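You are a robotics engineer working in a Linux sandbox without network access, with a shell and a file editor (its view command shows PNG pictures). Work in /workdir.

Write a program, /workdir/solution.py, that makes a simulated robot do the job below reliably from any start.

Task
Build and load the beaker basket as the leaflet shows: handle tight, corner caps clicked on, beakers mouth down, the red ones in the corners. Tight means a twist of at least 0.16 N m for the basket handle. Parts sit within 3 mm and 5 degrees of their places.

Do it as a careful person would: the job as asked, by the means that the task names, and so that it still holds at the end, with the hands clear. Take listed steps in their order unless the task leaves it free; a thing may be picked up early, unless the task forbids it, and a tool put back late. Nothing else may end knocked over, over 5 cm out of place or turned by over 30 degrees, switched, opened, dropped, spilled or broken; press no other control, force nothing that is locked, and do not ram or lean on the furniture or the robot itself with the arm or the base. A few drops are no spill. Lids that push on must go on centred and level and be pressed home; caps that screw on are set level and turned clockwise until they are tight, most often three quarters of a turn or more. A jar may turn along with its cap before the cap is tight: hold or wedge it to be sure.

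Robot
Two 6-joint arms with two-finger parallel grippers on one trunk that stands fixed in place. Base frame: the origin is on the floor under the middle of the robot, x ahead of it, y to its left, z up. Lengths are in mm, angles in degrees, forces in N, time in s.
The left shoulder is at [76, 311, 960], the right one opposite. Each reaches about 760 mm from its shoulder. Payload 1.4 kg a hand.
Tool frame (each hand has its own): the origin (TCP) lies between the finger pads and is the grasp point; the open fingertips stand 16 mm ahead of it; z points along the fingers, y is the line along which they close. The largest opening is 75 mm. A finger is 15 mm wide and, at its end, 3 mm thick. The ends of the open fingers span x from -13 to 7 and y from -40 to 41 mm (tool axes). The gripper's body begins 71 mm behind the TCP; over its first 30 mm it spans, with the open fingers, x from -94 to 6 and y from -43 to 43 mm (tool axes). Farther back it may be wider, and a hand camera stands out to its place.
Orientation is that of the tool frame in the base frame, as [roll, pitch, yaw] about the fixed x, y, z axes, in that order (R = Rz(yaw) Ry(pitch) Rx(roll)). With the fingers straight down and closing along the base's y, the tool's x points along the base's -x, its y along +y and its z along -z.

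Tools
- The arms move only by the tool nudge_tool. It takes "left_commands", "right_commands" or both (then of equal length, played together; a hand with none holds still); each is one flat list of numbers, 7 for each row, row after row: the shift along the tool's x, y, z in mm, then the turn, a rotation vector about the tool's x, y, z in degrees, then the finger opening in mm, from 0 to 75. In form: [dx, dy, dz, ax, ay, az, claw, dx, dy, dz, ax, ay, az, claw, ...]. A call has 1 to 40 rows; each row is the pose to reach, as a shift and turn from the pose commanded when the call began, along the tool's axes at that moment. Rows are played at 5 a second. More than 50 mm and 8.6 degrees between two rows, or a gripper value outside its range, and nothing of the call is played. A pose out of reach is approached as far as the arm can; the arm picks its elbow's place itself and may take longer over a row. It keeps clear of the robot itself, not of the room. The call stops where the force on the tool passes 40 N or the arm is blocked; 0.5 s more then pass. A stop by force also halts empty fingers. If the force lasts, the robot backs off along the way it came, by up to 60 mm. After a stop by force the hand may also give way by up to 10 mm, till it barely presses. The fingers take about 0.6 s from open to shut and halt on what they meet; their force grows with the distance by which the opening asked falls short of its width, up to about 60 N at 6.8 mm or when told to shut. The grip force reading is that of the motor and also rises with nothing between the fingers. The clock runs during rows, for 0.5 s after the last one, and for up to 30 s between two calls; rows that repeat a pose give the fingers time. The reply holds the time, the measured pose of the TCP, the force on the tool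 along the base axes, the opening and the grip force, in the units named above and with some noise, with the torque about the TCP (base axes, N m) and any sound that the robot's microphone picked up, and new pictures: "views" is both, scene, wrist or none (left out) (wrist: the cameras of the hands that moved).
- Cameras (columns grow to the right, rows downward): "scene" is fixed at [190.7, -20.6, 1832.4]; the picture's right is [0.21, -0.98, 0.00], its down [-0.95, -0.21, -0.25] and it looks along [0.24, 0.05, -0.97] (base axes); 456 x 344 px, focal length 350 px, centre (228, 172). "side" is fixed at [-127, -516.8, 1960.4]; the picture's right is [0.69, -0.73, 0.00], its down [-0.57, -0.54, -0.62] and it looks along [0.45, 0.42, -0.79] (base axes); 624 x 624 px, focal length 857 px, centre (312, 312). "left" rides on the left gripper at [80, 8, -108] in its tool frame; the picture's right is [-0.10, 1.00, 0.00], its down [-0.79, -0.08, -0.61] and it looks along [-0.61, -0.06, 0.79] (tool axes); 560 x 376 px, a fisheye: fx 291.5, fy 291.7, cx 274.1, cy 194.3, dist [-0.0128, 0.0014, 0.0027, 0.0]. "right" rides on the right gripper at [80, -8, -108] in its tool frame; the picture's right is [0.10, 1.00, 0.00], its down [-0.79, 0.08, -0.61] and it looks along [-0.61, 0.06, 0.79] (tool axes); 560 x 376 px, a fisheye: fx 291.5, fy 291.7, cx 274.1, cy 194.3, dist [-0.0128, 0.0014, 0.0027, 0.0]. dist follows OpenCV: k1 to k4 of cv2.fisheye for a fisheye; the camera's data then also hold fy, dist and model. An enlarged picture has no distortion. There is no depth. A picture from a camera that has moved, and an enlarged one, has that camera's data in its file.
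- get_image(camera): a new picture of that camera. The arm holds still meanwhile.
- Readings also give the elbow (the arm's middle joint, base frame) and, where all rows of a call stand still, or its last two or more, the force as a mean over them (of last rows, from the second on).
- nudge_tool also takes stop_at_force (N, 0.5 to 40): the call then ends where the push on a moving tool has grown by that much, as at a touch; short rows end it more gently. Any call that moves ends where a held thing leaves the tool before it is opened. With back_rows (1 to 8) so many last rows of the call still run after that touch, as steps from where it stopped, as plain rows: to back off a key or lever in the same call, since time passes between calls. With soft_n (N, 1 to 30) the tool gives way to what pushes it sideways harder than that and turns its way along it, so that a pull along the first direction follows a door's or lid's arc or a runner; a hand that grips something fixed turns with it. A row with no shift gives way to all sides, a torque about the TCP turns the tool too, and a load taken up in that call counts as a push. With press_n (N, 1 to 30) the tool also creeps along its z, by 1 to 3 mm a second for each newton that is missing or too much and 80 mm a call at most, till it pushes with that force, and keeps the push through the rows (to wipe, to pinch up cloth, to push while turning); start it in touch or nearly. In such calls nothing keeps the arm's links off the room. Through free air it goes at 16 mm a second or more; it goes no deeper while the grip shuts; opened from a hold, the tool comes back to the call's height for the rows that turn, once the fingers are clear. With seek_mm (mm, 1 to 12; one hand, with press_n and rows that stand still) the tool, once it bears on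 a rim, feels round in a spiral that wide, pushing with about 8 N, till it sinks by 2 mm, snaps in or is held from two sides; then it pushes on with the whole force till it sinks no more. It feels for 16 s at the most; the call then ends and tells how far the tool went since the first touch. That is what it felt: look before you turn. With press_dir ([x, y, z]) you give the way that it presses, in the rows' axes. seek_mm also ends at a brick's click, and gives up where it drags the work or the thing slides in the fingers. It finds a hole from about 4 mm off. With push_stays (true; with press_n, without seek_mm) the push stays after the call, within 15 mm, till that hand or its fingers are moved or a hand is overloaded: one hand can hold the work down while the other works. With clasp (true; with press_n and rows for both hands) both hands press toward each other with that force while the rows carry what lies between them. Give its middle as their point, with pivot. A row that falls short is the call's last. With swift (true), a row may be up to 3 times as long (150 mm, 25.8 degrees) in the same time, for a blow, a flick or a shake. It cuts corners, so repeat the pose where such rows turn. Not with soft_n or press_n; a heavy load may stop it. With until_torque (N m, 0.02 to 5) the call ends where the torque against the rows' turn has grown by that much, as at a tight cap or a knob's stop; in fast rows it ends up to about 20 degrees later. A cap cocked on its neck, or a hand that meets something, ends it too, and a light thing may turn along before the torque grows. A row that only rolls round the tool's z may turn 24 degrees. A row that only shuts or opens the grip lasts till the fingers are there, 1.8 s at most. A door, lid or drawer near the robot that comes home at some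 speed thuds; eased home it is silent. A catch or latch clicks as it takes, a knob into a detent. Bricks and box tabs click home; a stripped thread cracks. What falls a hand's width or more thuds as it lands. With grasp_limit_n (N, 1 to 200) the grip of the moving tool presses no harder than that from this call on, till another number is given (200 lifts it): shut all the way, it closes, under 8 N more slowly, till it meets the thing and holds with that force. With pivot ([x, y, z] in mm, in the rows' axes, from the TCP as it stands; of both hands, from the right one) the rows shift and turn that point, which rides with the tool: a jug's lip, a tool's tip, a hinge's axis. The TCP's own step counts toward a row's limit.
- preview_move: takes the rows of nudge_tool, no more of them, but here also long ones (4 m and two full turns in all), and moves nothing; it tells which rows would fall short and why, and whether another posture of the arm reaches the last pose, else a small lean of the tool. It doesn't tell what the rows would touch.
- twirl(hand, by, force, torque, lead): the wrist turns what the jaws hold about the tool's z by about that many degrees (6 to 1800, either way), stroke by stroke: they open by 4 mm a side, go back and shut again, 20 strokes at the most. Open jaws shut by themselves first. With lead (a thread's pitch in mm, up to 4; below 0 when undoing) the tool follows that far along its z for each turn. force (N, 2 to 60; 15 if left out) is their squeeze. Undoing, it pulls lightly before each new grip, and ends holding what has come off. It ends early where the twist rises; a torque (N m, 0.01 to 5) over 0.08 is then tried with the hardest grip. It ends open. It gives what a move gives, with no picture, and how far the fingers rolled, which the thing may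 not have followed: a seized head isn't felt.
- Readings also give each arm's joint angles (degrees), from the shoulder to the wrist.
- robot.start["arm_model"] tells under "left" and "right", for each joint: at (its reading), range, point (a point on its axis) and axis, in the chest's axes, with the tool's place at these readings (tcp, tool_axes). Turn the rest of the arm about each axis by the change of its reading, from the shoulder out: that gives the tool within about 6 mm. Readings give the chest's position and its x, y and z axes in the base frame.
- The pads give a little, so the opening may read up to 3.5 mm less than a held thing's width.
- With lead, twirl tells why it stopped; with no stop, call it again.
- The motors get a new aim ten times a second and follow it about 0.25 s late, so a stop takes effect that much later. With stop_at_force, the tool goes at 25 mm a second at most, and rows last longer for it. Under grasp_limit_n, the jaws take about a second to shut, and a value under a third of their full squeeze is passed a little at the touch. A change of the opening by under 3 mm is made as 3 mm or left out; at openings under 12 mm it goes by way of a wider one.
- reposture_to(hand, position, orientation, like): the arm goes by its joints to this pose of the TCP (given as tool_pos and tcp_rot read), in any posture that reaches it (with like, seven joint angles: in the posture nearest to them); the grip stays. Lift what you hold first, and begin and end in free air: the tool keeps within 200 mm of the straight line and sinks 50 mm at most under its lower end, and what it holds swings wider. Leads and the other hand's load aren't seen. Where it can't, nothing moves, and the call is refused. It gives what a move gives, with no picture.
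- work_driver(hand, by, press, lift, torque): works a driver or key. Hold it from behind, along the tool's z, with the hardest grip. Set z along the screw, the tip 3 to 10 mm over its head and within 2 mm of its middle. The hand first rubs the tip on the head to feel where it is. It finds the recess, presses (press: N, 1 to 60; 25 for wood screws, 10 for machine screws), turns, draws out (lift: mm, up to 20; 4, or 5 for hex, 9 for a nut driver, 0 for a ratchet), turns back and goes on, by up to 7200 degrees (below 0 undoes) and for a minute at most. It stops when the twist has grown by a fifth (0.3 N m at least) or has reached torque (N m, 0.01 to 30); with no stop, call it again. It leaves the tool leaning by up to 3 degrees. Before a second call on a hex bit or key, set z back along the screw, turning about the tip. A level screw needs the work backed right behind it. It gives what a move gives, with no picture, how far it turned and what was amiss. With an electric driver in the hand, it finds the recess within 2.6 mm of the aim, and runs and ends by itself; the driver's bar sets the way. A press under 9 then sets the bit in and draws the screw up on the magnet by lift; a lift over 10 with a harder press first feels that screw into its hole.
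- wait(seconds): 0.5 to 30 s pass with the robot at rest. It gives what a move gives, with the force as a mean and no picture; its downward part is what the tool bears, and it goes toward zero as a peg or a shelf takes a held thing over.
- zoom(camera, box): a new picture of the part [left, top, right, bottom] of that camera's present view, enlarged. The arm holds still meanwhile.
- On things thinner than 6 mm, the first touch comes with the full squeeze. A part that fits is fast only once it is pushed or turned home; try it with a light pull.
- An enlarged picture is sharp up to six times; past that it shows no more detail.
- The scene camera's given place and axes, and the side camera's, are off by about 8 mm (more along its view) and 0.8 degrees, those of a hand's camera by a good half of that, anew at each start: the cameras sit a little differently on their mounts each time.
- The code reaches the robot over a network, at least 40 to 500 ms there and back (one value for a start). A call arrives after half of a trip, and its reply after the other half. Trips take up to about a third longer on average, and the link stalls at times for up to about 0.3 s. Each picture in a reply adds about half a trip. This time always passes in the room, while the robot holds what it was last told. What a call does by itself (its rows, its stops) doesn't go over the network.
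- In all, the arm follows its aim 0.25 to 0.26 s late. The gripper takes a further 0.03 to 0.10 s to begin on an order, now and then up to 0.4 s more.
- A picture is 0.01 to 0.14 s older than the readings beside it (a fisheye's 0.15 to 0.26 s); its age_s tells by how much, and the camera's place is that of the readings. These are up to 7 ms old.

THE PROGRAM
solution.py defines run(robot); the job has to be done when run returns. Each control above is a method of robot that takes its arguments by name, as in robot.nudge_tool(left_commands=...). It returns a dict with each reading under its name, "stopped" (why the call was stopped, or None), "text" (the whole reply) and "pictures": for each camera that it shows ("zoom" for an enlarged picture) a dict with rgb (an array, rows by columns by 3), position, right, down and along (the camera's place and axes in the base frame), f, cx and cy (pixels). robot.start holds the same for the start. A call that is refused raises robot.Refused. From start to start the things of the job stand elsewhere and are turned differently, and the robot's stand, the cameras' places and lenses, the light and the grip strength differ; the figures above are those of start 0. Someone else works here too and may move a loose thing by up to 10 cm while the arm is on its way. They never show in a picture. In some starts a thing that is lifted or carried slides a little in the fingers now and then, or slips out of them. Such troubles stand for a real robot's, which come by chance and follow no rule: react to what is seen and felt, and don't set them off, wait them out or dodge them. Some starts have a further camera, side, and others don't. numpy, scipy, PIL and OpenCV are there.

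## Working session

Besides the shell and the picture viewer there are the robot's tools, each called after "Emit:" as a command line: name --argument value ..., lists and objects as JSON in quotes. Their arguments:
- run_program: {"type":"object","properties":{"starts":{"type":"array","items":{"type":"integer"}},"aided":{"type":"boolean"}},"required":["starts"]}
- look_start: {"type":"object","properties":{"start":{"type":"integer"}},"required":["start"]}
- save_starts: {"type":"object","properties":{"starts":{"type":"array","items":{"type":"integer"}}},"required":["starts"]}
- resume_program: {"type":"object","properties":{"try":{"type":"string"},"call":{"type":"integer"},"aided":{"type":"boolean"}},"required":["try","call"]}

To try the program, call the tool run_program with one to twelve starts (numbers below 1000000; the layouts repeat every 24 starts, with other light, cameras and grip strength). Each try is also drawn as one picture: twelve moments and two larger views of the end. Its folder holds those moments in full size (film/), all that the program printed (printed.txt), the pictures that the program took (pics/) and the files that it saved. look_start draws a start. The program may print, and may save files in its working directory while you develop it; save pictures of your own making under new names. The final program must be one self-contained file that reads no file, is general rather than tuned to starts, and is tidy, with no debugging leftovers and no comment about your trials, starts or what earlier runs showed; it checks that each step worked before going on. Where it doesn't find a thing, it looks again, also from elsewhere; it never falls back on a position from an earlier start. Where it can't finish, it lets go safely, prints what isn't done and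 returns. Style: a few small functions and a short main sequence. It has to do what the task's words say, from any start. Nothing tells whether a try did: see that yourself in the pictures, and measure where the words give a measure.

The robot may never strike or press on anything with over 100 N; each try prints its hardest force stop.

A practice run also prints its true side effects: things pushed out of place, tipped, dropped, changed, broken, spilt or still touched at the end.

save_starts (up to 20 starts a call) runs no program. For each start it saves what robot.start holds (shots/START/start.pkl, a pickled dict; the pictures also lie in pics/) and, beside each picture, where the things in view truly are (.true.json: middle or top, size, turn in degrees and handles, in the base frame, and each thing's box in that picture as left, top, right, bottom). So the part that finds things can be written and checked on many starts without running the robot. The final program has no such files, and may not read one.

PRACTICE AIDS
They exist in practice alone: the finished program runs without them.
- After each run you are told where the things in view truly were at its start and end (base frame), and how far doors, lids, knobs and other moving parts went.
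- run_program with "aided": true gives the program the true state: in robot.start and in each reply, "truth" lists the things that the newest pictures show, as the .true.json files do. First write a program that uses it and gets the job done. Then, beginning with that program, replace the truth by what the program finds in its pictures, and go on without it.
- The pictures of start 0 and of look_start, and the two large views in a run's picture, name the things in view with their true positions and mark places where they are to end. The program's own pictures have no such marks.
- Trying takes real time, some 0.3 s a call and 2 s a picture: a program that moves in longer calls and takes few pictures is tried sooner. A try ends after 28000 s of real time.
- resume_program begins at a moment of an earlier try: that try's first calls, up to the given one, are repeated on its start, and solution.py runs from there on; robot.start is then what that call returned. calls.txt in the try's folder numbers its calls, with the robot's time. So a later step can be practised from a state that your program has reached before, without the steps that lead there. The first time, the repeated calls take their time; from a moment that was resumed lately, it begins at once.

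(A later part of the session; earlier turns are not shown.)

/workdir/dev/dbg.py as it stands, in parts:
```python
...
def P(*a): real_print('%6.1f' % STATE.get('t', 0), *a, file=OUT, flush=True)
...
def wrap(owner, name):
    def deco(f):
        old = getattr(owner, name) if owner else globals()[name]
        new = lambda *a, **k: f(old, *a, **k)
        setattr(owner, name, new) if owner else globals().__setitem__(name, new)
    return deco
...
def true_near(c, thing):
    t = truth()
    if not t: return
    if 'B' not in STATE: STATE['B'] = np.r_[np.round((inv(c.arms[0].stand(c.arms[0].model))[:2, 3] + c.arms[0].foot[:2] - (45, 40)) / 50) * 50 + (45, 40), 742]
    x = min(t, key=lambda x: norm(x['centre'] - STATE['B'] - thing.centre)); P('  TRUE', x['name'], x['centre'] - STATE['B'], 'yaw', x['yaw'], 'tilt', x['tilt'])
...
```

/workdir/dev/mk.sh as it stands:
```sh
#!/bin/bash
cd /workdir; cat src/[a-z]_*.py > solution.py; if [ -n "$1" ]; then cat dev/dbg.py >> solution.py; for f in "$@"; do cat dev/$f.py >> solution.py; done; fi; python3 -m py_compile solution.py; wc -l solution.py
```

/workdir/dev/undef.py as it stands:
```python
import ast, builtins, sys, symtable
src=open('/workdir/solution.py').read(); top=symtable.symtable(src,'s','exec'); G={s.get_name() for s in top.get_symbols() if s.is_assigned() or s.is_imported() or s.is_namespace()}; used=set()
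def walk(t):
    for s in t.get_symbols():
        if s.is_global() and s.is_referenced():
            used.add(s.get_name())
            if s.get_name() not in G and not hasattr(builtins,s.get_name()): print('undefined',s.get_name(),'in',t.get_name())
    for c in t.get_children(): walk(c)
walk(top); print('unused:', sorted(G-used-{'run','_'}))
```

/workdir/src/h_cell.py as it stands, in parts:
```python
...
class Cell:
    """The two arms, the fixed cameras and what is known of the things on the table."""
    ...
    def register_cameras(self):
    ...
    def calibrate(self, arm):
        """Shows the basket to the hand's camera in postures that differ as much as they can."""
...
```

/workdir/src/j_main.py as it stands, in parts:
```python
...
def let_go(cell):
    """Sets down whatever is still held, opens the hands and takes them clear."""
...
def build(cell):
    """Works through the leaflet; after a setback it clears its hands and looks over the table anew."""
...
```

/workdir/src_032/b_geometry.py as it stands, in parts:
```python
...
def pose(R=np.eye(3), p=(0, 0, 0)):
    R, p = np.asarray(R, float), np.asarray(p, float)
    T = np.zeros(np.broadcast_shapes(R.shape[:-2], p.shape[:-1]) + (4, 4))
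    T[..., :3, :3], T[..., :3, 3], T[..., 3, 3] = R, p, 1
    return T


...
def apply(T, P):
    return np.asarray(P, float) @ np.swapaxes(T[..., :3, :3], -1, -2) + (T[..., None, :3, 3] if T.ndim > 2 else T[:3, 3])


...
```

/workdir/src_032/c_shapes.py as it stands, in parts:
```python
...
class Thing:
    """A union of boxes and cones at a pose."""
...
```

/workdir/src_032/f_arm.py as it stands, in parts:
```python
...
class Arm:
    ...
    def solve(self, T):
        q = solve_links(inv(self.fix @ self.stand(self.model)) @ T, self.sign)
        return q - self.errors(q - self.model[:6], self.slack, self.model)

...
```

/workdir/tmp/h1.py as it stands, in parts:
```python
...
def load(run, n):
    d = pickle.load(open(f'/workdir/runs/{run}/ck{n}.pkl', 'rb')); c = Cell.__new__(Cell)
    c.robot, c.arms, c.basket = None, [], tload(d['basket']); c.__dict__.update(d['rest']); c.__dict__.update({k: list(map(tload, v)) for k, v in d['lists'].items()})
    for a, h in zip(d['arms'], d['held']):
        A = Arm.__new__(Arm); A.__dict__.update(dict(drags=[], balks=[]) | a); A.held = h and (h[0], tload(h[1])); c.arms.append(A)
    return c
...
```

```bash
cd /workdir && cat src/a_head.py src/f_arm.py
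```

```text
"""Builds and loads the beaker basket: dividers, handle, corner caps, beakers.

All places are in the basket's frame (origin on the table under its middle). Each arm measures
its own errors on pictures of the basket; the parts are found as outlines in the pictures, and
each kind of part goes by its colour.
"""
from collections import Counter
from contextlib import suppress
from functools import cache

import cv2
import numpy as np
from scipy.spatial import cKDTree
from scipy.spatial.transform import Rotation

cv2.setNumThreads(1)


class Trouble(Exception):
    """A step did not work out."""


# ---------------------------------------------------------------- an arm

LIMITS = np.array([(-140, 165), (-80, 110), (24, 168), (-84, 84), (8, 172), (-113, 113)], float)
STIFFNESS = np.radians([80, 80, 80, 12, 10, 10]) * 1000
SAG = np.array([0, 1.7, .7, 2.5, 2, 2]) / 1000
PAD = np.array([-1, 0, 9.])
PARK = np.array([-40, 6, 98, 74, 90, -40.])
FRICTION = np.array([[.5, 1.15, .9, .8, .75, .7], [.5, 1.55, 1.1, 1.1, .8, .7]])
MODEL_USUAL = np.r_[np.zeros(18), .2, .05]
MODEL_SPREAD = np.r_[[2] * 6, 3, 3, 7, [.4] * 3, 20, 20, 15, .4, .4, 1.5, .1, .05]
FINGER = np.array([(16, 3, -7), (10, 3.4, -12), (4, 4, -17), (-4, 4.8, -24), (-13, 6, -32), (-23, 8.5, -40), (-34, 13, -50),
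                   (-46, 20, -60), (-55, 25, -68), (-71, 26, -94)])  # sections: z, thickness, x of the back edge


def hand_shape(opening, T):
    slices = [box(z0, z1, (6 - back) / 2, thick / 2, (6 + back) / 2, side * (opening + thick) / 2)
              for (z1, _, _), (z0, thick, back) in zip(FINGER, FINGER[1:]) for side in (-1, 1)]
    return Thing('hand', T, slices + [box(-101, -71, 50, 47, -44), box(-190, -101, 32, 32, -44)])


def hand_balls(opening):
    """Balls (x, y, z, radius) that fill the fingers, their slides, the gripper and its camera."""
    balls = [(x, side * (opening + thick) / 2, z - 1.5, thick / 2) for z, thick, back in FINGER[:-1] for side in (-1, 1)
             for x in np.linspace(6 - thick / 2, back + thick / 2, 5)]
    balls += [(x, side * (opening / 2 + y), -61, 9) for x in (-87, -74) for y in (7, 19) for side in (-1, 1)]
    balls += [(x, y, -86, 17) for x in (-79, -56, -32, -9) for y in (-33, -11, 11, 33)]
    balls += [(-44, 0, z, 34) for z in (-115, -145, -175)] + [(x, 0, -122, 9) for x in (5, 25, 45, 65)]
    return np.array(balls + [(86, y, -118, 19) for y in (-7, 7)], float)


def rod(a, b, half):
    z = unit(b - a)
    y = unit(np.cross(z, X + Y))
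    return Thing('link', pose(np.c_[np.cross(y, z), y, z], a), [box(-half, norm(b - a) + half, half, half)])


class Arm:
    """Moves in joint space with its friction made up for, and learns where its hand truly is."""

    def __init__(self, robot, side):
        self.robot, self.side, self.sign = robot, side, 1 if side == 'right' else -1
        self.lens = robot.start['pictures'][side]
        self.foot = np.r_[robot.start['arm_model'][side]['point'][0][:2], robot.start['chest position'][2]]
        self.base, self.model, self.fix, self.sightings = pose(p=self.foot), MODEL_USUAL.copy(), np.eye(4), []
        self.drags, self.balks = [], []
        self.q, self.slack, self.claw, self.held, self.sounds = None, np.zeros(6), 75, None, ''
        self.read(robot.start)
        self.mount = inv(self.nominal(self.q)) @ View(self.lens).told
        self.reset(PARK)

    def nominal(self, q):
        return shifted(links(q, self.sign)[0], self.foot)

    def read(self, reply):
        """Takes the joint angles from a reply, sharpened by the places of tool and elbow."""
        q = np.array(reply[self.side + '_joint angles'])[JOINTS]
        T, points, axes = links(q, self.sign)
        upper = np.cross(axes, points[2] - points) * np.c_[[1, 1, 0, 0, 0, 0]]
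        J = np.radians(np.c_[np.cross(axes, T[:3, 3] - points), upper])
        miss = np.r_[reply[self.side + '_tool_pos'] - T[:3, 3], reply[self.side + '_elbow'] - points[2]]
        q += np.linalg.solve(J @ J.T + 9 * np.eye(6), J @ (miss - np.tile(self.foot, 2)))
        if self.q is not None:
            self.slack = np.clip(self.slack + (self.q - q) / .25, -1, 1)
        self.q, self.width, self.reply = q, reply[self.side + '_gripper_width'], reply

    def errors(self, q, slack, model):
        """How far the joints truly stand from their readings: offsets, play and sag."""
        T, points, axes = links(q, self.sign)
        middle = T[..., None, :3, 3] + (T[..., :3, :3] @ (-40, 0, -85))[..., None, :]
        lever = np.cross(middle - points, axes)[..., 2]
        return model[:6] + np.r_[model[18], [model[19]] * 5] * slack + SAG * lever

    def stand(self, model):
        return nudged(self.base, model[12:18], np.zeros(3))

    def camera(self, q, slack, model):
        T = links(q + self.errors(q, slack, model), self.sign)[0]
        return self.stand(model) @ T @ self.mount @ pose(rot(model[9:12]), model[6:9])

    def chain(self, q):
        """True tool pose, joint points and joint axes at joint readings q."""
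        T, points, axes = links(q + self.errors(q, self.slack, self.model), self.sign)
        stand = self.fix @ self.stand(self.model)
        return stand @ T, apply(stand, points), axes @ stand[:3, :3].T

    @property
    def tool(self):
        return self.chain(self.q)[0]

    def solve(self, T):
        q = solve_links(inv(self.fix @ self.stand(self.model)) @ T, self.sign)
        return q - self.errors(q - self.model[:6], self.slack, self.model)

    def jacobian(self, q, point):
        """Shift of a point of the hand (mm) and turn (degrees) for a degree of each joint."""
        _, points, axes = self.chain(q)
        return np.c_[np.radians(np.cross(axes, point - points)), axes].T

    def bodies(self):
        T, points, _ = self.chain(self.q)
        return [hand_shape(self.width, T)] + [rod(a, b, 36) for a, b in zip(points[1:4], points[2:5])]

    def learn(self, view, known):
        """Fits joint errors, camera mount and base to all sightings of the basket."""
        doubt = inv(known + 1e-6 * np.eye(6)) + np.diag(np.square([.4, .4, .4, .1, .1, .1]))
        self.sightings.append((self.q, self.slack, view.pose, np.linalg.cholesky(inv(doubt)).T))
        q, slack, seen, white = map(np.array, zip(*self.sightings))

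        def misses(model):
            D = seen @ inv(self.camera(q, slack, model))
            return (white @ np.c_[D[:, :3, 3], rotvec(D[:, :3, :3])][..., None])[..., 0]

        for _ in range(3):
            miss = misses(self.model)
            weight = np.repeat(1 / (1 + (norm(miss) / 6) ** 2 * (len(q) > 5)), 6)
            J = np.array([(miss - misses(self.model + .01 * e)).ravel() * 100 for e in np.eye(20)])
            self.model += np.linalg.solve(J * weight @ J.T + np.diag(MODEL_SPREAD ** -2.),
                                          J @ (weight * miss.ravel()) + (MODEL_USUAL - self.model) / MODEL_SPREAD ** 2)
        self.fix = view.pose @ inv(self.camera(self.q, self.slack, self.model))

    def picture(self, points):
        """An enlarged picture from the hand's camera that spans these points as far as it can."""
        C = self.fix @ self.camera(self.q, self.slack, self.model)
        Q = apply(inv(C), points)
        angle = np.minimum(np.arctan2(norm(Q[:, :2]), Q[:, 2]), .75)
        uv = (self.lens['cx'], self.lens['cy']) + self.lens['f'] * angle[:, None] * unit(Q[:, :2])
        view = zoom(self.robot, self.side, uv)
        view.pose, view.screens = C, [hand_shape(self.width, self.tool)]
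        return view

    def reset(self, q):
        """Makes q the commanded posture, whatever was commanded before."""
        T = self.nominal(q)
        angles = Rotation.from_matrix(T[:3, :3]).as_euler('xyz', degrees=True)
        try:
            self.read(self.robot.reposture_to(hand=self.side, position=T[:3, 3].tolist(), orientation=angles.tolist(),
                                              like=np.insert(q, 2, 0).tolist()))
            self.sent = np.array(q)
        except self.robot.Refused:
            self.sent = self.q

    def send(self, commands, **options):
        """Plays joint commands, five a second."""
        commands, rows = np.vstack([self.sent, commands]), []
        commands[1:] = np.clip(commands[1:], LIMITS[:, 0] - (3, 3, 7, 3, 3, 3), LIMITS[:, 1] + 3)
        T = self.nominal(commands)
        D = inv(T[:-1]) @ T[1:]
        for a, b, parts in zip(commands, commands[1:], np.maximum(norm(D[:, :3, 3]) / 44, norm(rotvec(D[:, :3, :3])) / 7.8)):
            rows += list(np.linspace(a, b, int(parts) + 2)[1:])
        for part in np.array_split(rows, (len(rows) - 1) // 40 + 1):
            D = inv(self.nominal(self.sent)) @ self.nominal(part)
            steps = np.c_[D[:, :3, 3], rotvec(D[:, :3, :3]), np.full(len(D), self.claw)]
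            reply = self.robot.nudge_tool(**{self.side + '_commands': steps.ravel().tolist()}, **options)
            self.read(reply)
            self.sent = part[-1]
            self.sounds += reply.get('heard', '')
            if 'left the tool' in reply['text']:
                self.held = None
            if reply['stopped'] or 'out of reach' in reply['text']:
                self.reset(self.q)
                raise Trouble(reply['stopped'] or 'a pose was out of reach')

    def drag(self, q, ways):
        """What the commands have to lead by for the joints to move these ways, from what it took in like postures."""
        total, count = FRICTION.copy(), np.ones((2, 6))
        for posture, felt, lead in self.drags:
            weight = (.03 + 2 * np.exp(-(norm(posture - q) / 28) ** 2)) * np.array([felt > 0, felt < 0])
            total, count = total + weight * lead * felt, count + weight
        forth, back = total / count
        return (np.sign(ways) * (forth + back) + forth - back) / 2

    def lead(self, q, force, point=PAD):
        """What the commands have to lead by for a point of the tool to push with a force."""
        return np.degrees(force @ self.jacobian(q, apply(self.chain(q)[0], point))[:3]) / STIFFNESS

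    def glide(self, path, pace=1., **options):
        """Follows joint waypoints from where the arm stands."""
        path = np.vstack([self.q, path])
        shift = norm(np.diff(self.nominal(path)[:, :3, 3], axis=0))
        length = np.r_[0, np.cumsum(np.maximum(np.abs(np.diff(path, axis=0)).max(1) / 6, shift / 36) + 1e-6)]
        share = np.linspace(0, 1, int(1.2 * length[-1] / pace) + 4)
        share -= .13 * np.sin(2 * np.pi * share)
        rows = np.array([np.interp(share * length[-1], length, joint) for joint in path.T]).T
        ways, run = np.zeros((len(rows), 6)), np.zeros(6)
        for k, step in enumerate(np.diff(rows, axis=0) * (np.ptp(path, axis=0) > .08), 1):
            run = np.where(run * step < -1e-6, 0, run) + step
            ways[k] = run
        drag = self.drag(rows[-1], ways)
        commands = rows + drag
        self.send([*commands[1:], commands[-1], rows[-1] + drag[0]], **options)
        if pace >= .5:
            self.drags.append((self.q, np.sign(run) * (np.abs(run) > .7), drag[-1] + np.clip(rows[-1] - self.q, -.8, .8)))

    def line(self, goals, pace=1., **options):
        """Takes the tool straight to a pose, or through several."""
        stops = [self.tool, *np.reshape(goals, (-1, 4, 4))]
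        path = self.solve(np.array([nudged(A, t * offset(B, A, A[:3, 3]), A[:3, 3])
                                    for A, B in zip(stops, stops[1:]) for t in np.linspace(.2, 1, 5)]))
        if reachable(path[-1]) < -2:
            raise Trouble('a place is out of reach')
        self.glide(path[reachable(path) > -6], pace, **options)

    def align(self, goal, point, within, yaw=0., level=3.):
        """Brings the tool to a pose till a point that it carries is within so many mm of its place, seen from above.

        The last millimetres are left to the wrist, and the height to the shoulder: their steps are the finest.
        """
        weights, spare = np.array([1, 1, .4, .3, .3, .3 + yaw]), np.zeros(6)
        for attempt in range(9):
            here = apply(self.tool @ inv(goal), point)
            miss, leeway = offset(goal, self.tool, here), within * (1 + attempt / 10)
            if norm(miss[:2]) < leeway and abs(miss[5]) * yaw < leeway and abs(miss[2]) < level and norm(miss[3:5]) < 1.8:
                return
            if norm(miss[:2]) > 6 or abs(miss[2]) > 9 or norm(miss[3:5]) > 1.8:
                self.line(goal, .5)
                if norm(miss[:3]) > 10 and norm(apply(self.tool @ inv(goal), point) - here) < 1.5:
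                    raise Trouble('something is in the way of the hand')
                continue
            J = self.jacobian(self.q, here) * (0, abs(miss[2]) > level - .4, 0, 1, 1, 1)
            step = np.linalg.lstsq(J * weights[:, None], miss * weights)[0]
            ask, before = (step + spare * (spare * step > 0)) * (np.abs(step) > .1), self.q
            self.glide(self.q + ask, .5)
            spare = np.clip(ask - (self.q - before), -.4, .4) * (np.abs(self.q - before) < .15)

    def push(self, force, point, sweep=np.zeros((3, 3))):
        """Pushes with a point of the tool, adds these side forces one after the other, and eases off."""
        onward = np.linalg.solve(self.jacobian(self.q, apply(self.tool, point)), np.r_[unit(force), 0, 0, 0])
        lead = self.lead(self.q, force, point) + self.drag(self.q, onward) * np.minimum(np.abs(onward) / .04, 1) * (0, 1, 0, 0, 0, 0)
        ramp = np.linspace(0, 1, int(norm(force) / 4) + 3)[1:, None]
        ease = np.linspace(1, 0, int(norm(force) / 10) + 2)[1:, None]
        self.send(self.q + np.vstack([ramp * lead, [lead + self.lead(self.q, side, point) for side in sweep], ease * lead]))

    def rise(self, height):
        """Takes the fingers straight up to a height, or as far as they get; what they hold may hang 35 mm lower."""
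        low = self.tool[2, 3]
        if self.held:
            low = min(low, apply(self.tool @ self.held[0], np.vstack(self.held[1].hulls))[:, 2].min() + 35)
        goals = shifted(self.tool, np.linspace(0, height - low, 9)[1:, None] * Z)
        goals = goals[reachable(self.solve(goals)) > -1]
        if height > low + 5 and len(goals):
            self.line(goals[-1], .6)

    def holds(self):
        return self.held is not None and self.width > 1.5

    def grip(self, opening, limit=200):
        self.claw = opening
        self.send([self.sent] * 2, grasp_limit_n=limit)

    def clearance(self, q, opening, things, load=None, table=True):
        """Least room between the arm in postures q and the table or the things; load is (pose in hand, thing)."""
        T, points, _ = self.chain(np.atleast_2d(q))
        balls = hand_balls(opening)
        if load:
            skin = apply(load[0], np.vstack([load[1].skin(), np.vstack(load[1].hulls)[::5 if load[1].round else 1]]))
            balls = np.vstack([balls, np.c_[skin, np.zeros(len(skin))]])
        P = np.concatenate([apply(T, balls[:, :3]), points[:, 3:5], points[:, 2:4].mean(1, keepdims=True)], 1)
        radius = np.broadcast_to(np.r_[balls[:, 3], 40, 40, 40], P.shape[:2])
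        room = P[..., 2] - radius if table else np.full(radius.shape, 25.)
        for thing in things:
            corners = thing.points()
            near = ((P > corners.min(0) - 65) & (P < corners.max(0) + 65)).all(-1) & (P[..., 2] - radius < corners[:, 2].max() + 25)
            room[near] = np.minimum(room[near], thing.distance(P[near]) - radius[near])
        return np.minimum(room.min(1), 25)

    def routes(self, goal):
        """Joint paths to a posture, the low ones first; a load is kept close over the table where it can be."""
        share, T = np.linspace(0, 1, 40), self.chain(np.linspace(self.q, goal, 40))[0]
        if self.held:
            line = np.linspace(*T[[0, -1], :3, 3], 40)
            aside = np.outer(np.sin(np.pi * share ** 1.5), np.cross(Z, line[-1] - line[0]))
            arches = [np.outer(np.minimum(np.minimum(share / up, (1 - share) / down), 1), rise * Z) + swerve * aside
                      for rise in range(10, 125, 14) for up in (.05, .2, .5) for down in (.05, .2) for swerve in (0, -.2, .2)]
            for arch in sorted(arches, key=lambda arch: np.abs(arch).sum(0) @ (.3, .3, 1) + 20 * arch[:, 2].max()):
                path = self.solve(pose(T[:, :3, :3], line + arch))
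                if reachable(path).min() > min(reachable(path[[0, -1]]).min() / 2, 8):
                    yield path
        for height in (0, 130, 170, 210, 250, 300):
            a, b = np.maximum(height - T[[0, -1], 2, 3], 0)[:, None] / 7.5 * (0, -1, 0, 1, 0, 0) + (self.q, goal)
            yield np.clip(np.vstack([np.linspace(self.q, a, 5), np.linspace(a, b, 30), np.linspace(b, goal, 5)]), *LIMITS.T)

    def travel(self, goal, things):
        """Goes to a posture, as high over the things as it takes; away from both ends it keeps more room."""
        self.fix, trials = np.eye(4), []
        for path in self.routes(goal):
            room = np.minimum(self.clearance(path, max(self.width, 0), things, self.held), body_room(path))
            gone = np.r_[0, np.cumsum(norm(np.diff(self.nominal(path)[:, :3, 3], axis=0)))] / 5
            need = np.minimum(np.minimum(room[0] + gone, room[-1] + gone[-1] - gone), 22) - 2
            trials.append(((room - need).min(), room, path))
            if trials[-1][0] >= 0:
                break
        _, room, path = max(trials, key=lambda trial: trial[0])
        if room.min() < min(room[0], room[-1], 7) - 2:
            raise Trouble('no free way')
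        self.glide(path, .5 if self.held else 1)


def body_room(q):
    """Room that the hand has to spare toward the robot's own stand and shoulder."""
    P = apply(links(q, 1)[0], [(76, 0, -129), (-62, 0, -88)])
    stand, shoulder = outside(P[..., 0] - 89, P[..., 2] + 118), outside(norm(P[..., :2]) - 31, P[..., 2] - 48)
    return (np.minimum(stand, shoulder) - (47, 88)).min(-1)


def reachable(q):
    """About how many degrees the postures keep from the joints' limits and the robot's body; below 0 where they are beyond."""
    return np.minimum(np.minimum(q - LIMITS[:, 0], LIMITS[:, 1] - q).min(-1), body_room(q) / 3)


def zoom(robot, camera, uv):
    size = np.array(robot.start['pictures'][camera]['rgb'].shape[1::-1])
    low = np.clip(uv.min(0) - 6, 0, size - 50)
    high = np.clip(uv.max(0) + 6, low + 50, size)
    return View(robot.zoom(camera=camera, box=[int(v) for v in (*low, *high)])['pictures']['zoom'])
```

```bash
cd /workdir && cat dev/dbg.py dev/x1.py dev/x8.py dev/x9.py; cat tmp/cov3.py
```

```text
# ================================================================ development hooks
import pickle, time, traceback
np.set_printoptions(precision=2, suppress=True, linewidth=220)
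OUT = open('out.txt', 'w'); LOG = []; VIEWS = []; STATE = {}
real_print = print; T00 = time.time()
def P(*a): real_print('%6.1f' % STATE.get('t', 0), *a, file=OUT, flush=True)
def keep(view, tag):
    d = dict(tag=tag, pose=view.pose, told=view.told, f=view.f, middle=view.middle, t=STATE.get('t', 0), png=cv2.imencode('.png', view.rgb)[1], screens=[(s.kind, s.pose, s.pieces) for s in view.screens])
    with open('views.pkl', 'ab') as f: pickle.dump(d, f)
    STATE['nv'] = STATE.get('nv', -1) + 1; return STATE['nv']
def wrap(owner, name):
    def deco(f):
        old = getattr(owner, name) if owner else globals()[name]
        new = lambda *a, **k: f(old, *a, **k)
        setattr(owner, name, new) if owner else globals().__setitem__(name, new)
    return deco
@wrap(Arm, 'read')
def _(old, s, r):
    old(s, r); STATE['t'] = r.get('clock', 0)
    if r.get('stopped'): P('STOP', s.side, r['stopped'], r[s.side + '_ft_force'], r[s.side + '_ft_torque'], s.width)
    for line in r.get('text', '').splitlines():
        if not line.startswith(('left', 'right', 'clock', 'chest', 'stopped', 'heard')) and s.q is not None and r is not s.robot.start: P('TEXT', line[:200])
    if STATE['t'] > STATE.get('limit', 2700) or STATE.get('prints', 0) > STATE.get('maxprints', 11): STATE['limit'] = STATE['maxprints'] = 1e9; raise SystemExit('dev limit')
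    if 'heard' in r: P('KEY heard', repr(r['heard']))
@wrap(Arm, 'send')
def _(old, s, c, **k):
    q0 = s.q
    try: old(s, c, **k)
    finally: LOG.append(dict(what='send', side=s.side, t=STATE['t'], c=np.array(c), q0=q0, q=s.q, w=s.width, claw=s.claw, F=np.r_[s.reply[s.side + '_ft_force'], s.reply[s.side + '_ft_torque']]))
@wrap(Arm, 'learn')
def _(old, s, view, known):
    e = offset(view.pose, s.camera(s.q, s.slack, s.model), s.tool[:3, 3]); old(s, view, known)
    LOG.append(dict(what='learn', side=s.side, q=s.q, slack=s.slack, C=view.pose, known=known, base=s.base, mount=s.mount, model=s.model.copy())); P('learn', s.side, len(s.sightings), e)
job = run
def print(*a): STATE['prints'] = STATE.get('prints', 0) + 1; P('PRINT', *a); real_print('%.0f' % STATE.get('t', 0), *[str(x)[:70] for x in a])
@wrap(None, 'stroke')
def _(old, arm, h, tilt, yaws, twists):
    n = len(twists); m = len(LOG)
    try: return old(arm, h, tilt, yaws, twists)
    finally:
        P('  STROKE', (100 * np.array(twists[n:])).round().astype(int), 'Fz', np.array([e['F'][2] for e in LOG[m:]]).round().astype(int))
        if 'truth' in arm.robot.start: P('  TRUE', [(t['centre'], t['yaw'], t['tilt']) for t in truth('handle') + truth('divider')[:1]])
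@wrap(None, 'best_stroke')
def _(old, *a):
    r = old(*a); P('STROKES', r[0].side, r[1], r[2][[0, -1]]); return r
@wrap(None, 'locate_basket')
def _(old, *a):
    r = old(*a); STATE.setdefault('shares', []).append(r[1]); return r
@wrap(None, 'sits')
def _(old, thing, place, *a):
    r = old(thing, place, *a); P('  SITS' if r else '  OFF', thing.kind, thing.centre - place.centre, 'tilt %.1f' % np.degrees(np.arccos(min(1, thing.pose[2, 2])))); return r
def run(robot):
    STATE['robot'] = robot = Counted(robot)
    try: main(robot)
    except BaseException: P(traceback.format_exc()); real_print(traceback.format_exc()[-300:])
    finally:
        pickle.dump(LOG, open('log.pkl', 'wb')); P('cpu', time.process_time(), 'MB', __import__('resource').getrusage(0).ru_maxrss // 1024, 'wall', time.time() - T00)
def truth(kind=None):
    r = STATE['robot'].get_image(camera='scene'); t = r.get('truth') or []; t = t['things'] if isinstance(t, dict) else t
    return [x for x in t if kind is None or kind in x['name']]
@wrap(None, 'refit')
def _(old, thing, views, others, reaches, spread):
    T = thing.pose; r = old(thing, views, others, reaches, spread)
    if not STATE.get('seeking'):
        if STATE.get('lastviews') is not views: STATE['lastviews'] = views; STATE['ids'] = [keep(v, 'close') for v in views]
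        P('  refit', thing.kind, STATE['ids'], '%.2f %d' % r, 'at', thing.centre, 'moved', offset(thing.pose, T, thing.centre))
        LOG.append(dict(what='refit', t=STATE['t'], kind=thing.kind, ids=STATE['ids'], T0=T, T=thing.pose, others=[(o.kind, o.pose, o.pieces) for o in others], reaches=reaches, spread=spread, share=r[0]))
    return r
@wrap(Cell, 'seek')
def _(old, s, views, fallen):
    ids = [keep(v, 'survey') for v in views] if not fallen else ''
    STATE['seeking'] = 1; old(s, views, fallen); STATE['seeking'] = 0; P('seek', fallen, ids, [(t.kind[:3], *t.centre.round().astype(int).tolist()) for t in s.loose])
    LOG.append(dict(what='seek', ids=ids, built=[(o.kind, o.pose) for o in s.built], loose=[(o.kind, o.pose) for o in s.loose]))
@wrap(Cell, 'plan')
def _(old, s, place):
    m = old(s, place); P('PLAN', m.thing.kind, m.place.pose[:3, 3], 'RELAY' * (m.place is not place), m.arm.side, 'from', m.thing.centre, 'tilt %.0f cost %.1f' % (np.degrees(np.arctan2(m.grip[0, 2], -m.grip[2, 2])), m.cost), 'at', apply(m.grip, PAD), 'open', m.opening, 'q', m.arm.solve(m.start @ m.grip).round(), m.arm.solve(m.end @ m.grip).round()); return m
@wrap(Arm, 'align')
def _(old, s, goal, point, *a):
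    n = len(LOG); e0 = offset(goal, s.tool, apply(s.tool @ inv(goal), point)); old(s, goal, point, *a)
    P('  align', len(LOG) - n, 'calls', e0[:3], '->', offset(goal, s.tool, apply(s.tool @ inv(goal), point)))
def where(s): return (s.tool @ s.held[0])[:3, 3] if s.held else apply(s.tool, PAD)
@wrap(Arm, 'line')
def _(old, s, goal, *a, **k):
    old(s, goal, *a, **k); P('  line', where(s), 'err', offset(s.tool, np.reshape(goal, (-1, 4, 4))[-1], where(s)))
@wrap(Arm, 'push')
def _(old, s, force, *a, **k):
    w = where(s); old(s, force, *a, **k); P('  push', force, w, '->', where(s), 'F', s.sounds)
@wrap(Arm, 'grip')
def _(old, s, *a, **k):
    old(s, *a, **k); P('  grip', a, s.width, s.reply[s.side + '_grip_force'])
class Counted:
    def __init__(s, r): s.r, s.start, s.Refused = r, r.start, r.Refused
    def __getattr__(s, name):
        def call(**k):
            STATE['calls'] = STATE.get('calls', 0) + 1; r = getattr(s.r, name)(**k); STATE['text'] = r.get('text'); return r
        return call
def tdump(t): return dict(t.__dict__)
def tload(d): t = Thing.__new__(Thing); t.__dict__.update(d); return t
LISTS = ('loose', 'built', 'places')
def checkpoint(c, step=None):
    n = STATE['calls']; P('CHECKPOINT', n, step)
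    pickle.dump(dict(start={k: v for k, v in c.robot.start.items()} if 'ck' not in STATE else STATE['ck'], arms=[{k: v for k, v in a.__dict__.items() if k not in ('robot', 'held', 'reply', 'lens')} | dict(reply={k: v for k, v in a.reply.items() if k != 'pictures'}, lens={k: v for k, v in a.lens.items() if k != 'rgb'}) for a in c.arms], held=[a.held and (a.held[0], tdump(a.held[1])) for a in c.arms], step=step,
        rest={k: v for k, v in c.__dict__.items() if k not in ('robot', 'arms', 'basket', 'clicked') + LISTS}, lists={k: list(map(tdump, getattr(c, k))) for k in LISTS}, basket=tdump(c.basket)), open(f'ck{n}.pkl', 'wb'))
    STATE.setdefault('ck', f'ck{n}.pkl')
def restore(robot, run, n):
    d = pickle.load(open(f'/workdir/runs/{run}/ck{n}.pkl', 'rb')); c = Cell.__new__(Cell); robot.start = d['start'] if isinstance(d['start'], dict) else pickle.load(open(f'/workdir/runs/{run}/' + d['start'], 'rb'))['start']; STATE['calls'] = n; STATE['step'] = d['step']
    c.robot, c.arms, c.basket = robot, [], tload(d['basket']); c.__dict__.update(d['rest']); c.__dict__.update({k: list(map(tload, v)) for k, v in d['lists'].items()})
    for a, h in zip(d['arms'], d['held']):
        A = Arm.__new__(Arm); A.__dict__.update(dict(drags=[], balks=[]) | a); A.robot = robot; A.held = h and (h[0], tload(h[1])); c.arms.append(A)
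    return c
@wrap(Cell, 'follow_basket')
def _(old, s):
    T = s.basket.pose; STATE['shares'] = []; r = old(s); sh = STATE['shares']
    if s.basket.pose is not T or len(sh) > 1: P('  BASKET', offset(s.basket.pose, np.eye(4), np.zeros(3))[[0, 1, 5]], 'share %.2f %.2f' % (sh[0], max(sh)), len(sh))
    return r
@wrap(None, 'fill')
def _(old, c, place):
    checkpoint(c, c.places.index(place)); old(c, place)
@wrap(None, 'tighten')
def _(old, c, h):
    checkpoint(c, 'tighten'); old(c, h)
def true_near(c, thing):
    t = truth()
    if not t: return
    if 'B' not in STATE: STATE['B'] = np.r_[np.round((inv(c.arms[0].stand(c.arms[0].model))[:2, 3] + c.arms[0].foot[:2] - (45, 40)) / 50) * 50 + (45, 40), 742]
    x = min(t, key=lambda x: norm(x['centre'] - STATE['B'] - thing.centre)); P('  TRUE', x['name'], x['centre'] - STATE['B'], 'yaw', x['yaw'], 'tilt', x['tilt'])
@wrap(None, 'release')
def _(old, c, move):
    thing = move.thing
    try: old(c, move)
    finally:
        if 'truth' in c.robot.start: true_near(c, thing)
def main(robot): job(robot)
def main(robot):
    c = restore(robot, '027_start31', 221)
    STATE['maxprints'] = 4
    c.places = c.places[:5]
    build(c)
    let_go(c)
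# recovery test: the hand lets go of a few parts during the carry; the handle is not screwed
def main(robot):
    rng = np.random.default_rng(int(robot.start['pictures']['scene']['rgb'].sum()))
    drops = set(rng.choice(range(5, 11), 3, replace=False).tolist()) | ({4} if rng.random() < .35 else set())
    STATE.update(maxprints=12, limit=1700); P('DROPS', drops)
    @wrap(None, 'leaflet_places')
    def _(old): return [p for p in old() if p.kind != 'green']
    @wrap(Cell, 'early_moves')
    def _(old, s): return []
    @wrap(None, 'tighten')
    def _(old, c, h): c.tight = True
    @wrap(None, 'carry')
    def _(old, c, move, rise):
        k = c.places.index(move.place) if move.place in c.places else -1
        if k not in drops: return old(c, move, rise)
        drops.remove(k); arm = move.arm; send = arm.send
        def dropping(commands, **o):
            n = int(len(commands) * rng.uniform(.2, .7)); del arm.send; plain = robot.nudge_tool
            def nudge(**k):
                key = arm.side + '_commands'; rows = np.reshape(k[key], (-1, 7)); rows[-3:, 6] = min(75, arm.width + 25); k[key] = rows.ravel().tolist(); return plain(**k)
            robot.nudge_tool = nudge
            try: send(commands[:n + 2], **o)
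            finally: del robot.nudge_tool; arm.held = None; P('DROPPED', move.thing.kind, apply(arm.tool, PAD))
            raise Trouble('test drop')
        arm.send = dropping
        try: old(c, move, rise)
        finally: arm.__dict__.pop("send", 0)
    @wrap(Cell, 'survey')
    def _(old, s):
        old(s); B = STATE.get('B')
        P('SURVEY loose', [(t.kind[:3], *t.centre.round().astype(int).tolist(), int(np.degrees(np.arccos(t.pose[2, 2])))) for t in s.loose if not stands(t)], 'missing', {k: s.missing(k) for k in COUNTS if s.missing(k)})
        if B is not None: P('SURVEY true', [(t['name'][-6:], *(t['centre'] - B).astype(int).tolist(), t['tilt']) for t in truth() if 8 < t['tilt'] < 175 and 'div' not in t['name'] or 'beaker' in t['name'] and t['tilt'] < 175])
    job(robot)
__name__='x'; exec(open('/workdir/tmp/h1.py').read())
c = load('031_start49', 794)
def lying(x, y, yaw, kind='blue'):
    t = Thing(kind); R = turn(2, yaw) @ turn(1, {'blue':95,'black':88,'green':90}[kind]); T = pose(R, -R @ t.centre)
    return Thing(kind, shifted(T, (x, y, -apply(T, np.vstack(t.hulls))[:, 2].min())))
for case in eval(sys.argv[1]):
    h = lying(*case); c.loose = [h]; t0 = time.time()
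    e = c.ease(h, h); room = min(o.distance(apply(h.pose, h.skin())).min() for o in c.things(h))
    print(case, 'room %.1f ease %.1f' % (room, e), end=' ')
    if np.isfinite(e):
        m = c.plan(Thing(h.kind, c.places[-2].pose)); print('plan %.1f' % m.cost, m.place.centre, '%.0fs' % (time.time() - t0)); continue
    o = sorted(shoves(c, h), key=lambda o: o[0]); print('%.0fs' % (time.time() - t0))
    for cost, arm, T, way in o[:3]:
        p = Thing(h.kind, shifted(h.pose, SHOVE * way)); print('    %.1f' % cost, arm.side, 'way %.0f' % np.degrees(np.arctan2(way[1], way[0])), 'tip', apply(T, TIP), 'z', T[:3, 2], 'q', arm.solve(T).round(), 'then %.1f' % c.ease(p, h), flush=True)
```

```bash
cd /workdir && ls runs | tail -15; ls runs/032_start55 | head; cat runs/032_start55/printed.txt; wc -l runs/032_start55/calls.txt; ls shots | tr '\n' ' '; cat tmp/h1.py; grep -n "robot.start" src/*.py
```

```text
031_start67
031_start68
031_start70
032_start51
032_start52
032_start53
032_start54
032_start55
032_start57
032_start59
032_start61
032_start64
032_start66
032_start69
032_start71
calls.txt
film
film.png
pics
printed.txt
solution.py
Setback: the teal divider is not where it was
Setback: stopped in row 8 (right hand): the held thing left the tool; the commanded pose is now the measured one
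Setback: stopped in row 8 (left hand): the held thing left the tool; the commanded pose is now the measured one
Setback: no way to bring a blue beaker to its place
Setback: no way to bring a blue beaker to its place
Setback: no way to bring a blue beaker to its place
Setback: no way to bring a blue beaker to its place
Setback: no way to bring a blue beaker to its place
Setback: no way to bring a blue beaker to its place
Setback: no way to bring a blue beaker to its place
Setback: no way to bring a blue beaker to its place
Setback: no way to bring a blue beaker to its place
Giving up: a blue beaker could not be put in place
Not done: blue beaker, red beaker
986 runs/032_start55/calls.txt
0 1 10 11 12 13 14 15 16 17 18 19 2 20 21 22 23 24 25 26 27 28 29 3 30 31 32 33 34 35 36 37 38 39 4 5 6 7 8 9 exec(open('/workdir/dev/lib.py').read())
def tload(d): t = Thing.__new__(Thing); t.__dict__.update(d); return t
def load(run, n):
    d = pickle.load(open(f'/workdir/runs/{run}/ck{n}.pkl', 'rb')); c = Cell.__new__(Cell)
    c.robot, c.arms, c.basket = None, [], tload(d['basket']); c.__dict__.update(d['rest']); c.__dict__.update({k: list(map(tload, v)) for k, v in d['lists'].items()})
    for a, h in zip(d['arms'], d['held']):
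        A = Arm.__new__(Arm); A.__dict__.update(dict(drags=[], balks=[]) | a); A.held = h and (h[0], tload(h[1])); c.arms.append(A)
    return c
if __name__ == '__main__':
  for ck in (207, 221):
    c = load('027_start31', ck)
    h = [t for t in c.loose if t.kind == 'black'][0]
    print(h.centre, h.pose[:3, 2])
    rng = np.random.default_rng(0); n = 60000
    R = aim(rng.uniform(-180, 180, n), rng.uniform(-30, 70, n), rng.uniform(-60, 60, n))
    ax = h.pose[:3, 2]
    skew = np.degrees(np.arcsin(R[:, :, 1] @ ax)); roll = np.degrees(np.arcsin(R[:, 2, 1]))
    for z, w in ((8, 26), (35, 15), (50, 15), (65, 15), (95, 31)):
        for arm in c.arms:
            T = pose(R, apply(h.pose, z * Z) - R @ PAD)
            q, hi = arm.solve(T), arm.solve(shifted(T, LIFT * Z))
            m = np.minimum(reachable(q), reachable(hi)); ok = (m > 1) & (np.abs(skew) < 50) & (np.abs(roll) < 40)
            if not ok.any(): print(z, arm.side, 'none'); continue
            idx = np.flatnonzero(ok)[:3000]
            wide = w + 16
            room = arm.clearance(q[idx], wide, c.things(h), table=False); tab = arm.clearance(q[idx], wide, [])
            good = (room > 2) & (tab > 1.5)
            print(z, arm.side, ok.sum(), good.sum())
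            for lim in (10, 20, 30, 40, 50):
                g = good & (np.abs(skew[idx]) < lim)
                if g.any():
                    k = np.flatnonzero(g)[np.argmax(np.minimum(m[idx][g], 15) + np.minimum(room[g], 10) - np.abs(roll[idx][g]) / 4)]; j = idx[k]
                    print('    skew<%d: n %d skew %.0f roll %.0f tilt %.0f margin %.0f room %.0f table %.0f' % (lim, g.sum(), skew[j], roll[j], np.degrees(np.arccos(-R[j, 2, 2])), m[j], room[k], tab[k]), q[j].round(), 'z', R[j, :, 2], 'x', R[j, :, 0])
src/f_arm.py:42:        self.lens = robot.start['pictures'][side]
src/f_arm.py:43:        self.foot = np.r_[robot.start['arm_model'][side]['point'][0][:2], robot.start['chest position'][2]]
src/f_arm.py:47:        self.read(robot.start)
src/f_arm.py:311:    size = np.array(robot.start['pictures'][camera]['rgb'].shape[1::-1])
src/h_cell.py:50:        whole = View(self.robot.start['pictures'][camera])
src/h_cell.py:74:        for camera in [name for name in ('scene', 'side') if name in self.robot.start['pictures']]:
```

```bash
cd /workdir && awk 'NR>820' runs/032_start55/calls.txt | cut -c1-110 | awk 'NR%6==0' | head -120
```

```text
826 1385.4 s nudge_tool
832 1392.1 s nudge_tool
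838 1402.0 s nudge_tool
844 1408.0 s nudge_tool
850 1415.7 s zoom
856 1423.0 s nudge_tool
862 1433.6 s zoom
868 1454.6 s nudge_tool
874 1456.8 s zoom
880 1480.3 s nudge_tool
886 1487.1 s zoom
892 1502.6 s zoom
898 1517.3 s zoom
904 1527.9 s zoom
910 1546.1 s nudge_tool
916 1548.4 s zoom
922 1569.9 s nudge_tool
928 1574.4 s zoom
934 1589.5 s zoom
940 1606.0 s zoom
946 1615.9 s zoom
952 1637.6 s nudge_tool
958 1639.9 s zoom
964 1663.2 s nudge_tool
970 1669.4 s zoom
976 1686.9 s zoom
982 1703.1 s zoom
```

Emit:
save_starts --starts '[55]'

```text
shots/55: start.pkl, pics/000_scene.true.json, pics/000_right.true.json, pics/000_left.true.json, pics/000_side.true.json
```

```bash
cd /workdir && cat > dev/x10.py <<'EOF'
@wrap(None, 'shove')
def _(old, c, thing):
    P('SHOVE', thing.kind, thing.centre, thing.pose[:3, 2])
    if 'truth' in c.robot.start: true_near(c, thing)
    try: old(c, thing)
    finally:
        if 'truth' in c.robot.start: true_near(c, thing)
@wrap(None, 'shoves')
def _(old, c, thing):
    o = sorted(old(c, thing), key=lambda o: o[0])
    for cost, arm, T, way in o[:3]: P('  OPTION %.1f' % cost, arm.side, 'way %.0f' % np.degrees(np.arctan2(way[1], way[0])), 'tip', apply(T, TIP), 'z', T[:3, 2], 'q', arm.solve(T).round())
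    return o
def main(robot):
    aided = 'truth' in robot.start
    robot.start = pickle.load(open('/workdir/shots/55/start.pkl', 'rb'))
    if aided: robot.start['truth'] = []
    STATE.update(limit=2700, maxprints=7)
    c = Cell(robot)
    c.built = [Thing(p.kind, p.pose) for p in c.places[:-2]]
    c.tight = True
    c.register_cameras()
    for arm in c.arms: c.calibrate(arm)
    build(c)
    let_go(c)
EOF
dev/mk.sh x10; python3 dev/undef.py
```

```text
1906 solution.py
unused: ['VIEWS', 'job', 'restore']
```

Emit:
resume_program --try "032_start55" --call 985 --aided true

```text
start 55: the program ran to its end; ended at 1716 s after 22 calls; force stops 0; side effects: none; picture: runs/034_start55/film.png
truly, at the start (base frame, mm): divider middle [545.0, -82.0, 766.0], turned -3.0 degrees; divider middle [560.0, -148.0, 772.0], turned 0.0 degrees; divider middle [560.0, -172.0, 772.0], turned 2.0 degrees; divider middle [560.0, -220.0, 772.0], turned 0.0 degrees; juice beaker middle [386.0, 215.0, 778.0], turned 69.0 degrees; juice beaker middle [359.0, 314.0, 778.0], turned 113.0 degrees; juice beaker middle [472.0, 216.0, 778.0], turned 81.0 degrees; juice beaker middle [439.0, 321.0, 778.0], turned 87.0 degrees; juice beaker middle [550.0, 197.0, 778.0], turned 66.0 degrees; juice beaker middle [525.0, 297.0, 778.0], turned 65.0 degrees; juice beaker middle [643.0, 217.0, 778.0], turned 94.0 degrees; juice beaker middle [645.0, 306.0, 778.0], turned 73.0 degrees; basket handle middle [636.0, -27.0, 757.0], turned -90.0 degrees; corner cap middle [423.0, -211.0, 751.0], turned -63.0 degrees; corner cap middle [437.0, -167.0, 751.0], turned 168.0 degrees; corner cap middle [319.0, 191.0, 751.0], turned -69.0 degrees
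truly, at the end (base frame, mm): divider middle [485.0, 9.0, 774.0], turned -1.0 degrees; divider middle [487.0, 71.0, 774.0], turned -1.0 degrees; divider middle [456.0, 40.0, 774.0], turned 88.0 degrees; divider middle [517.0, 39.0, 774.0], turned 89.0 degrees; juice beaker middle [424.0, -21.0, 784.0], turned 49.0 degrees; juice beaker middle [488.0, 101.0, 784.0], turned 53.0 degrees; juice beaker middle [547.0, -24.0, 784.0], turned -95.0 degrees; juice beaker middle [485.0, -23.0, 784.0], turned 27.0 degrees; juice beaker middle [549.0, 38.0, 784.0], turned 45.0 degrees; juice beaker middle [550.0, 101.0, 784.0], turned 16.0 degrees; juice beaker middle [624.0, 137.0, 763.0], turned -162.0 degrees; juice beaker middle [645.0, 306.0, 778.0], turned 73.0 degrees; basket handle middle [487.0, 40.0, 805.0], turned -101.0 degrees; corner cap middle [384.0, -58.0, 802.0], turned -64.0 degrees; corner cap middle [584.0, -63.0, 802.0], turned 167.0 degrees; corner cap middle [389.0, 142.0, 802.0], turned -17.0 degrees
py", line 1804, in run
    try: main(robot)
         ~~~~^^^^^^^
  File "solution.py", line 1903, in main
    c.register_cameras()
    ~~~~~~~~~~~~~~~~~~^^
  File "solution.py", line 1134, in register_cameras
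    raise Trouble('the basket was not found')
<run_path>.Trouble: the basket was not found
```

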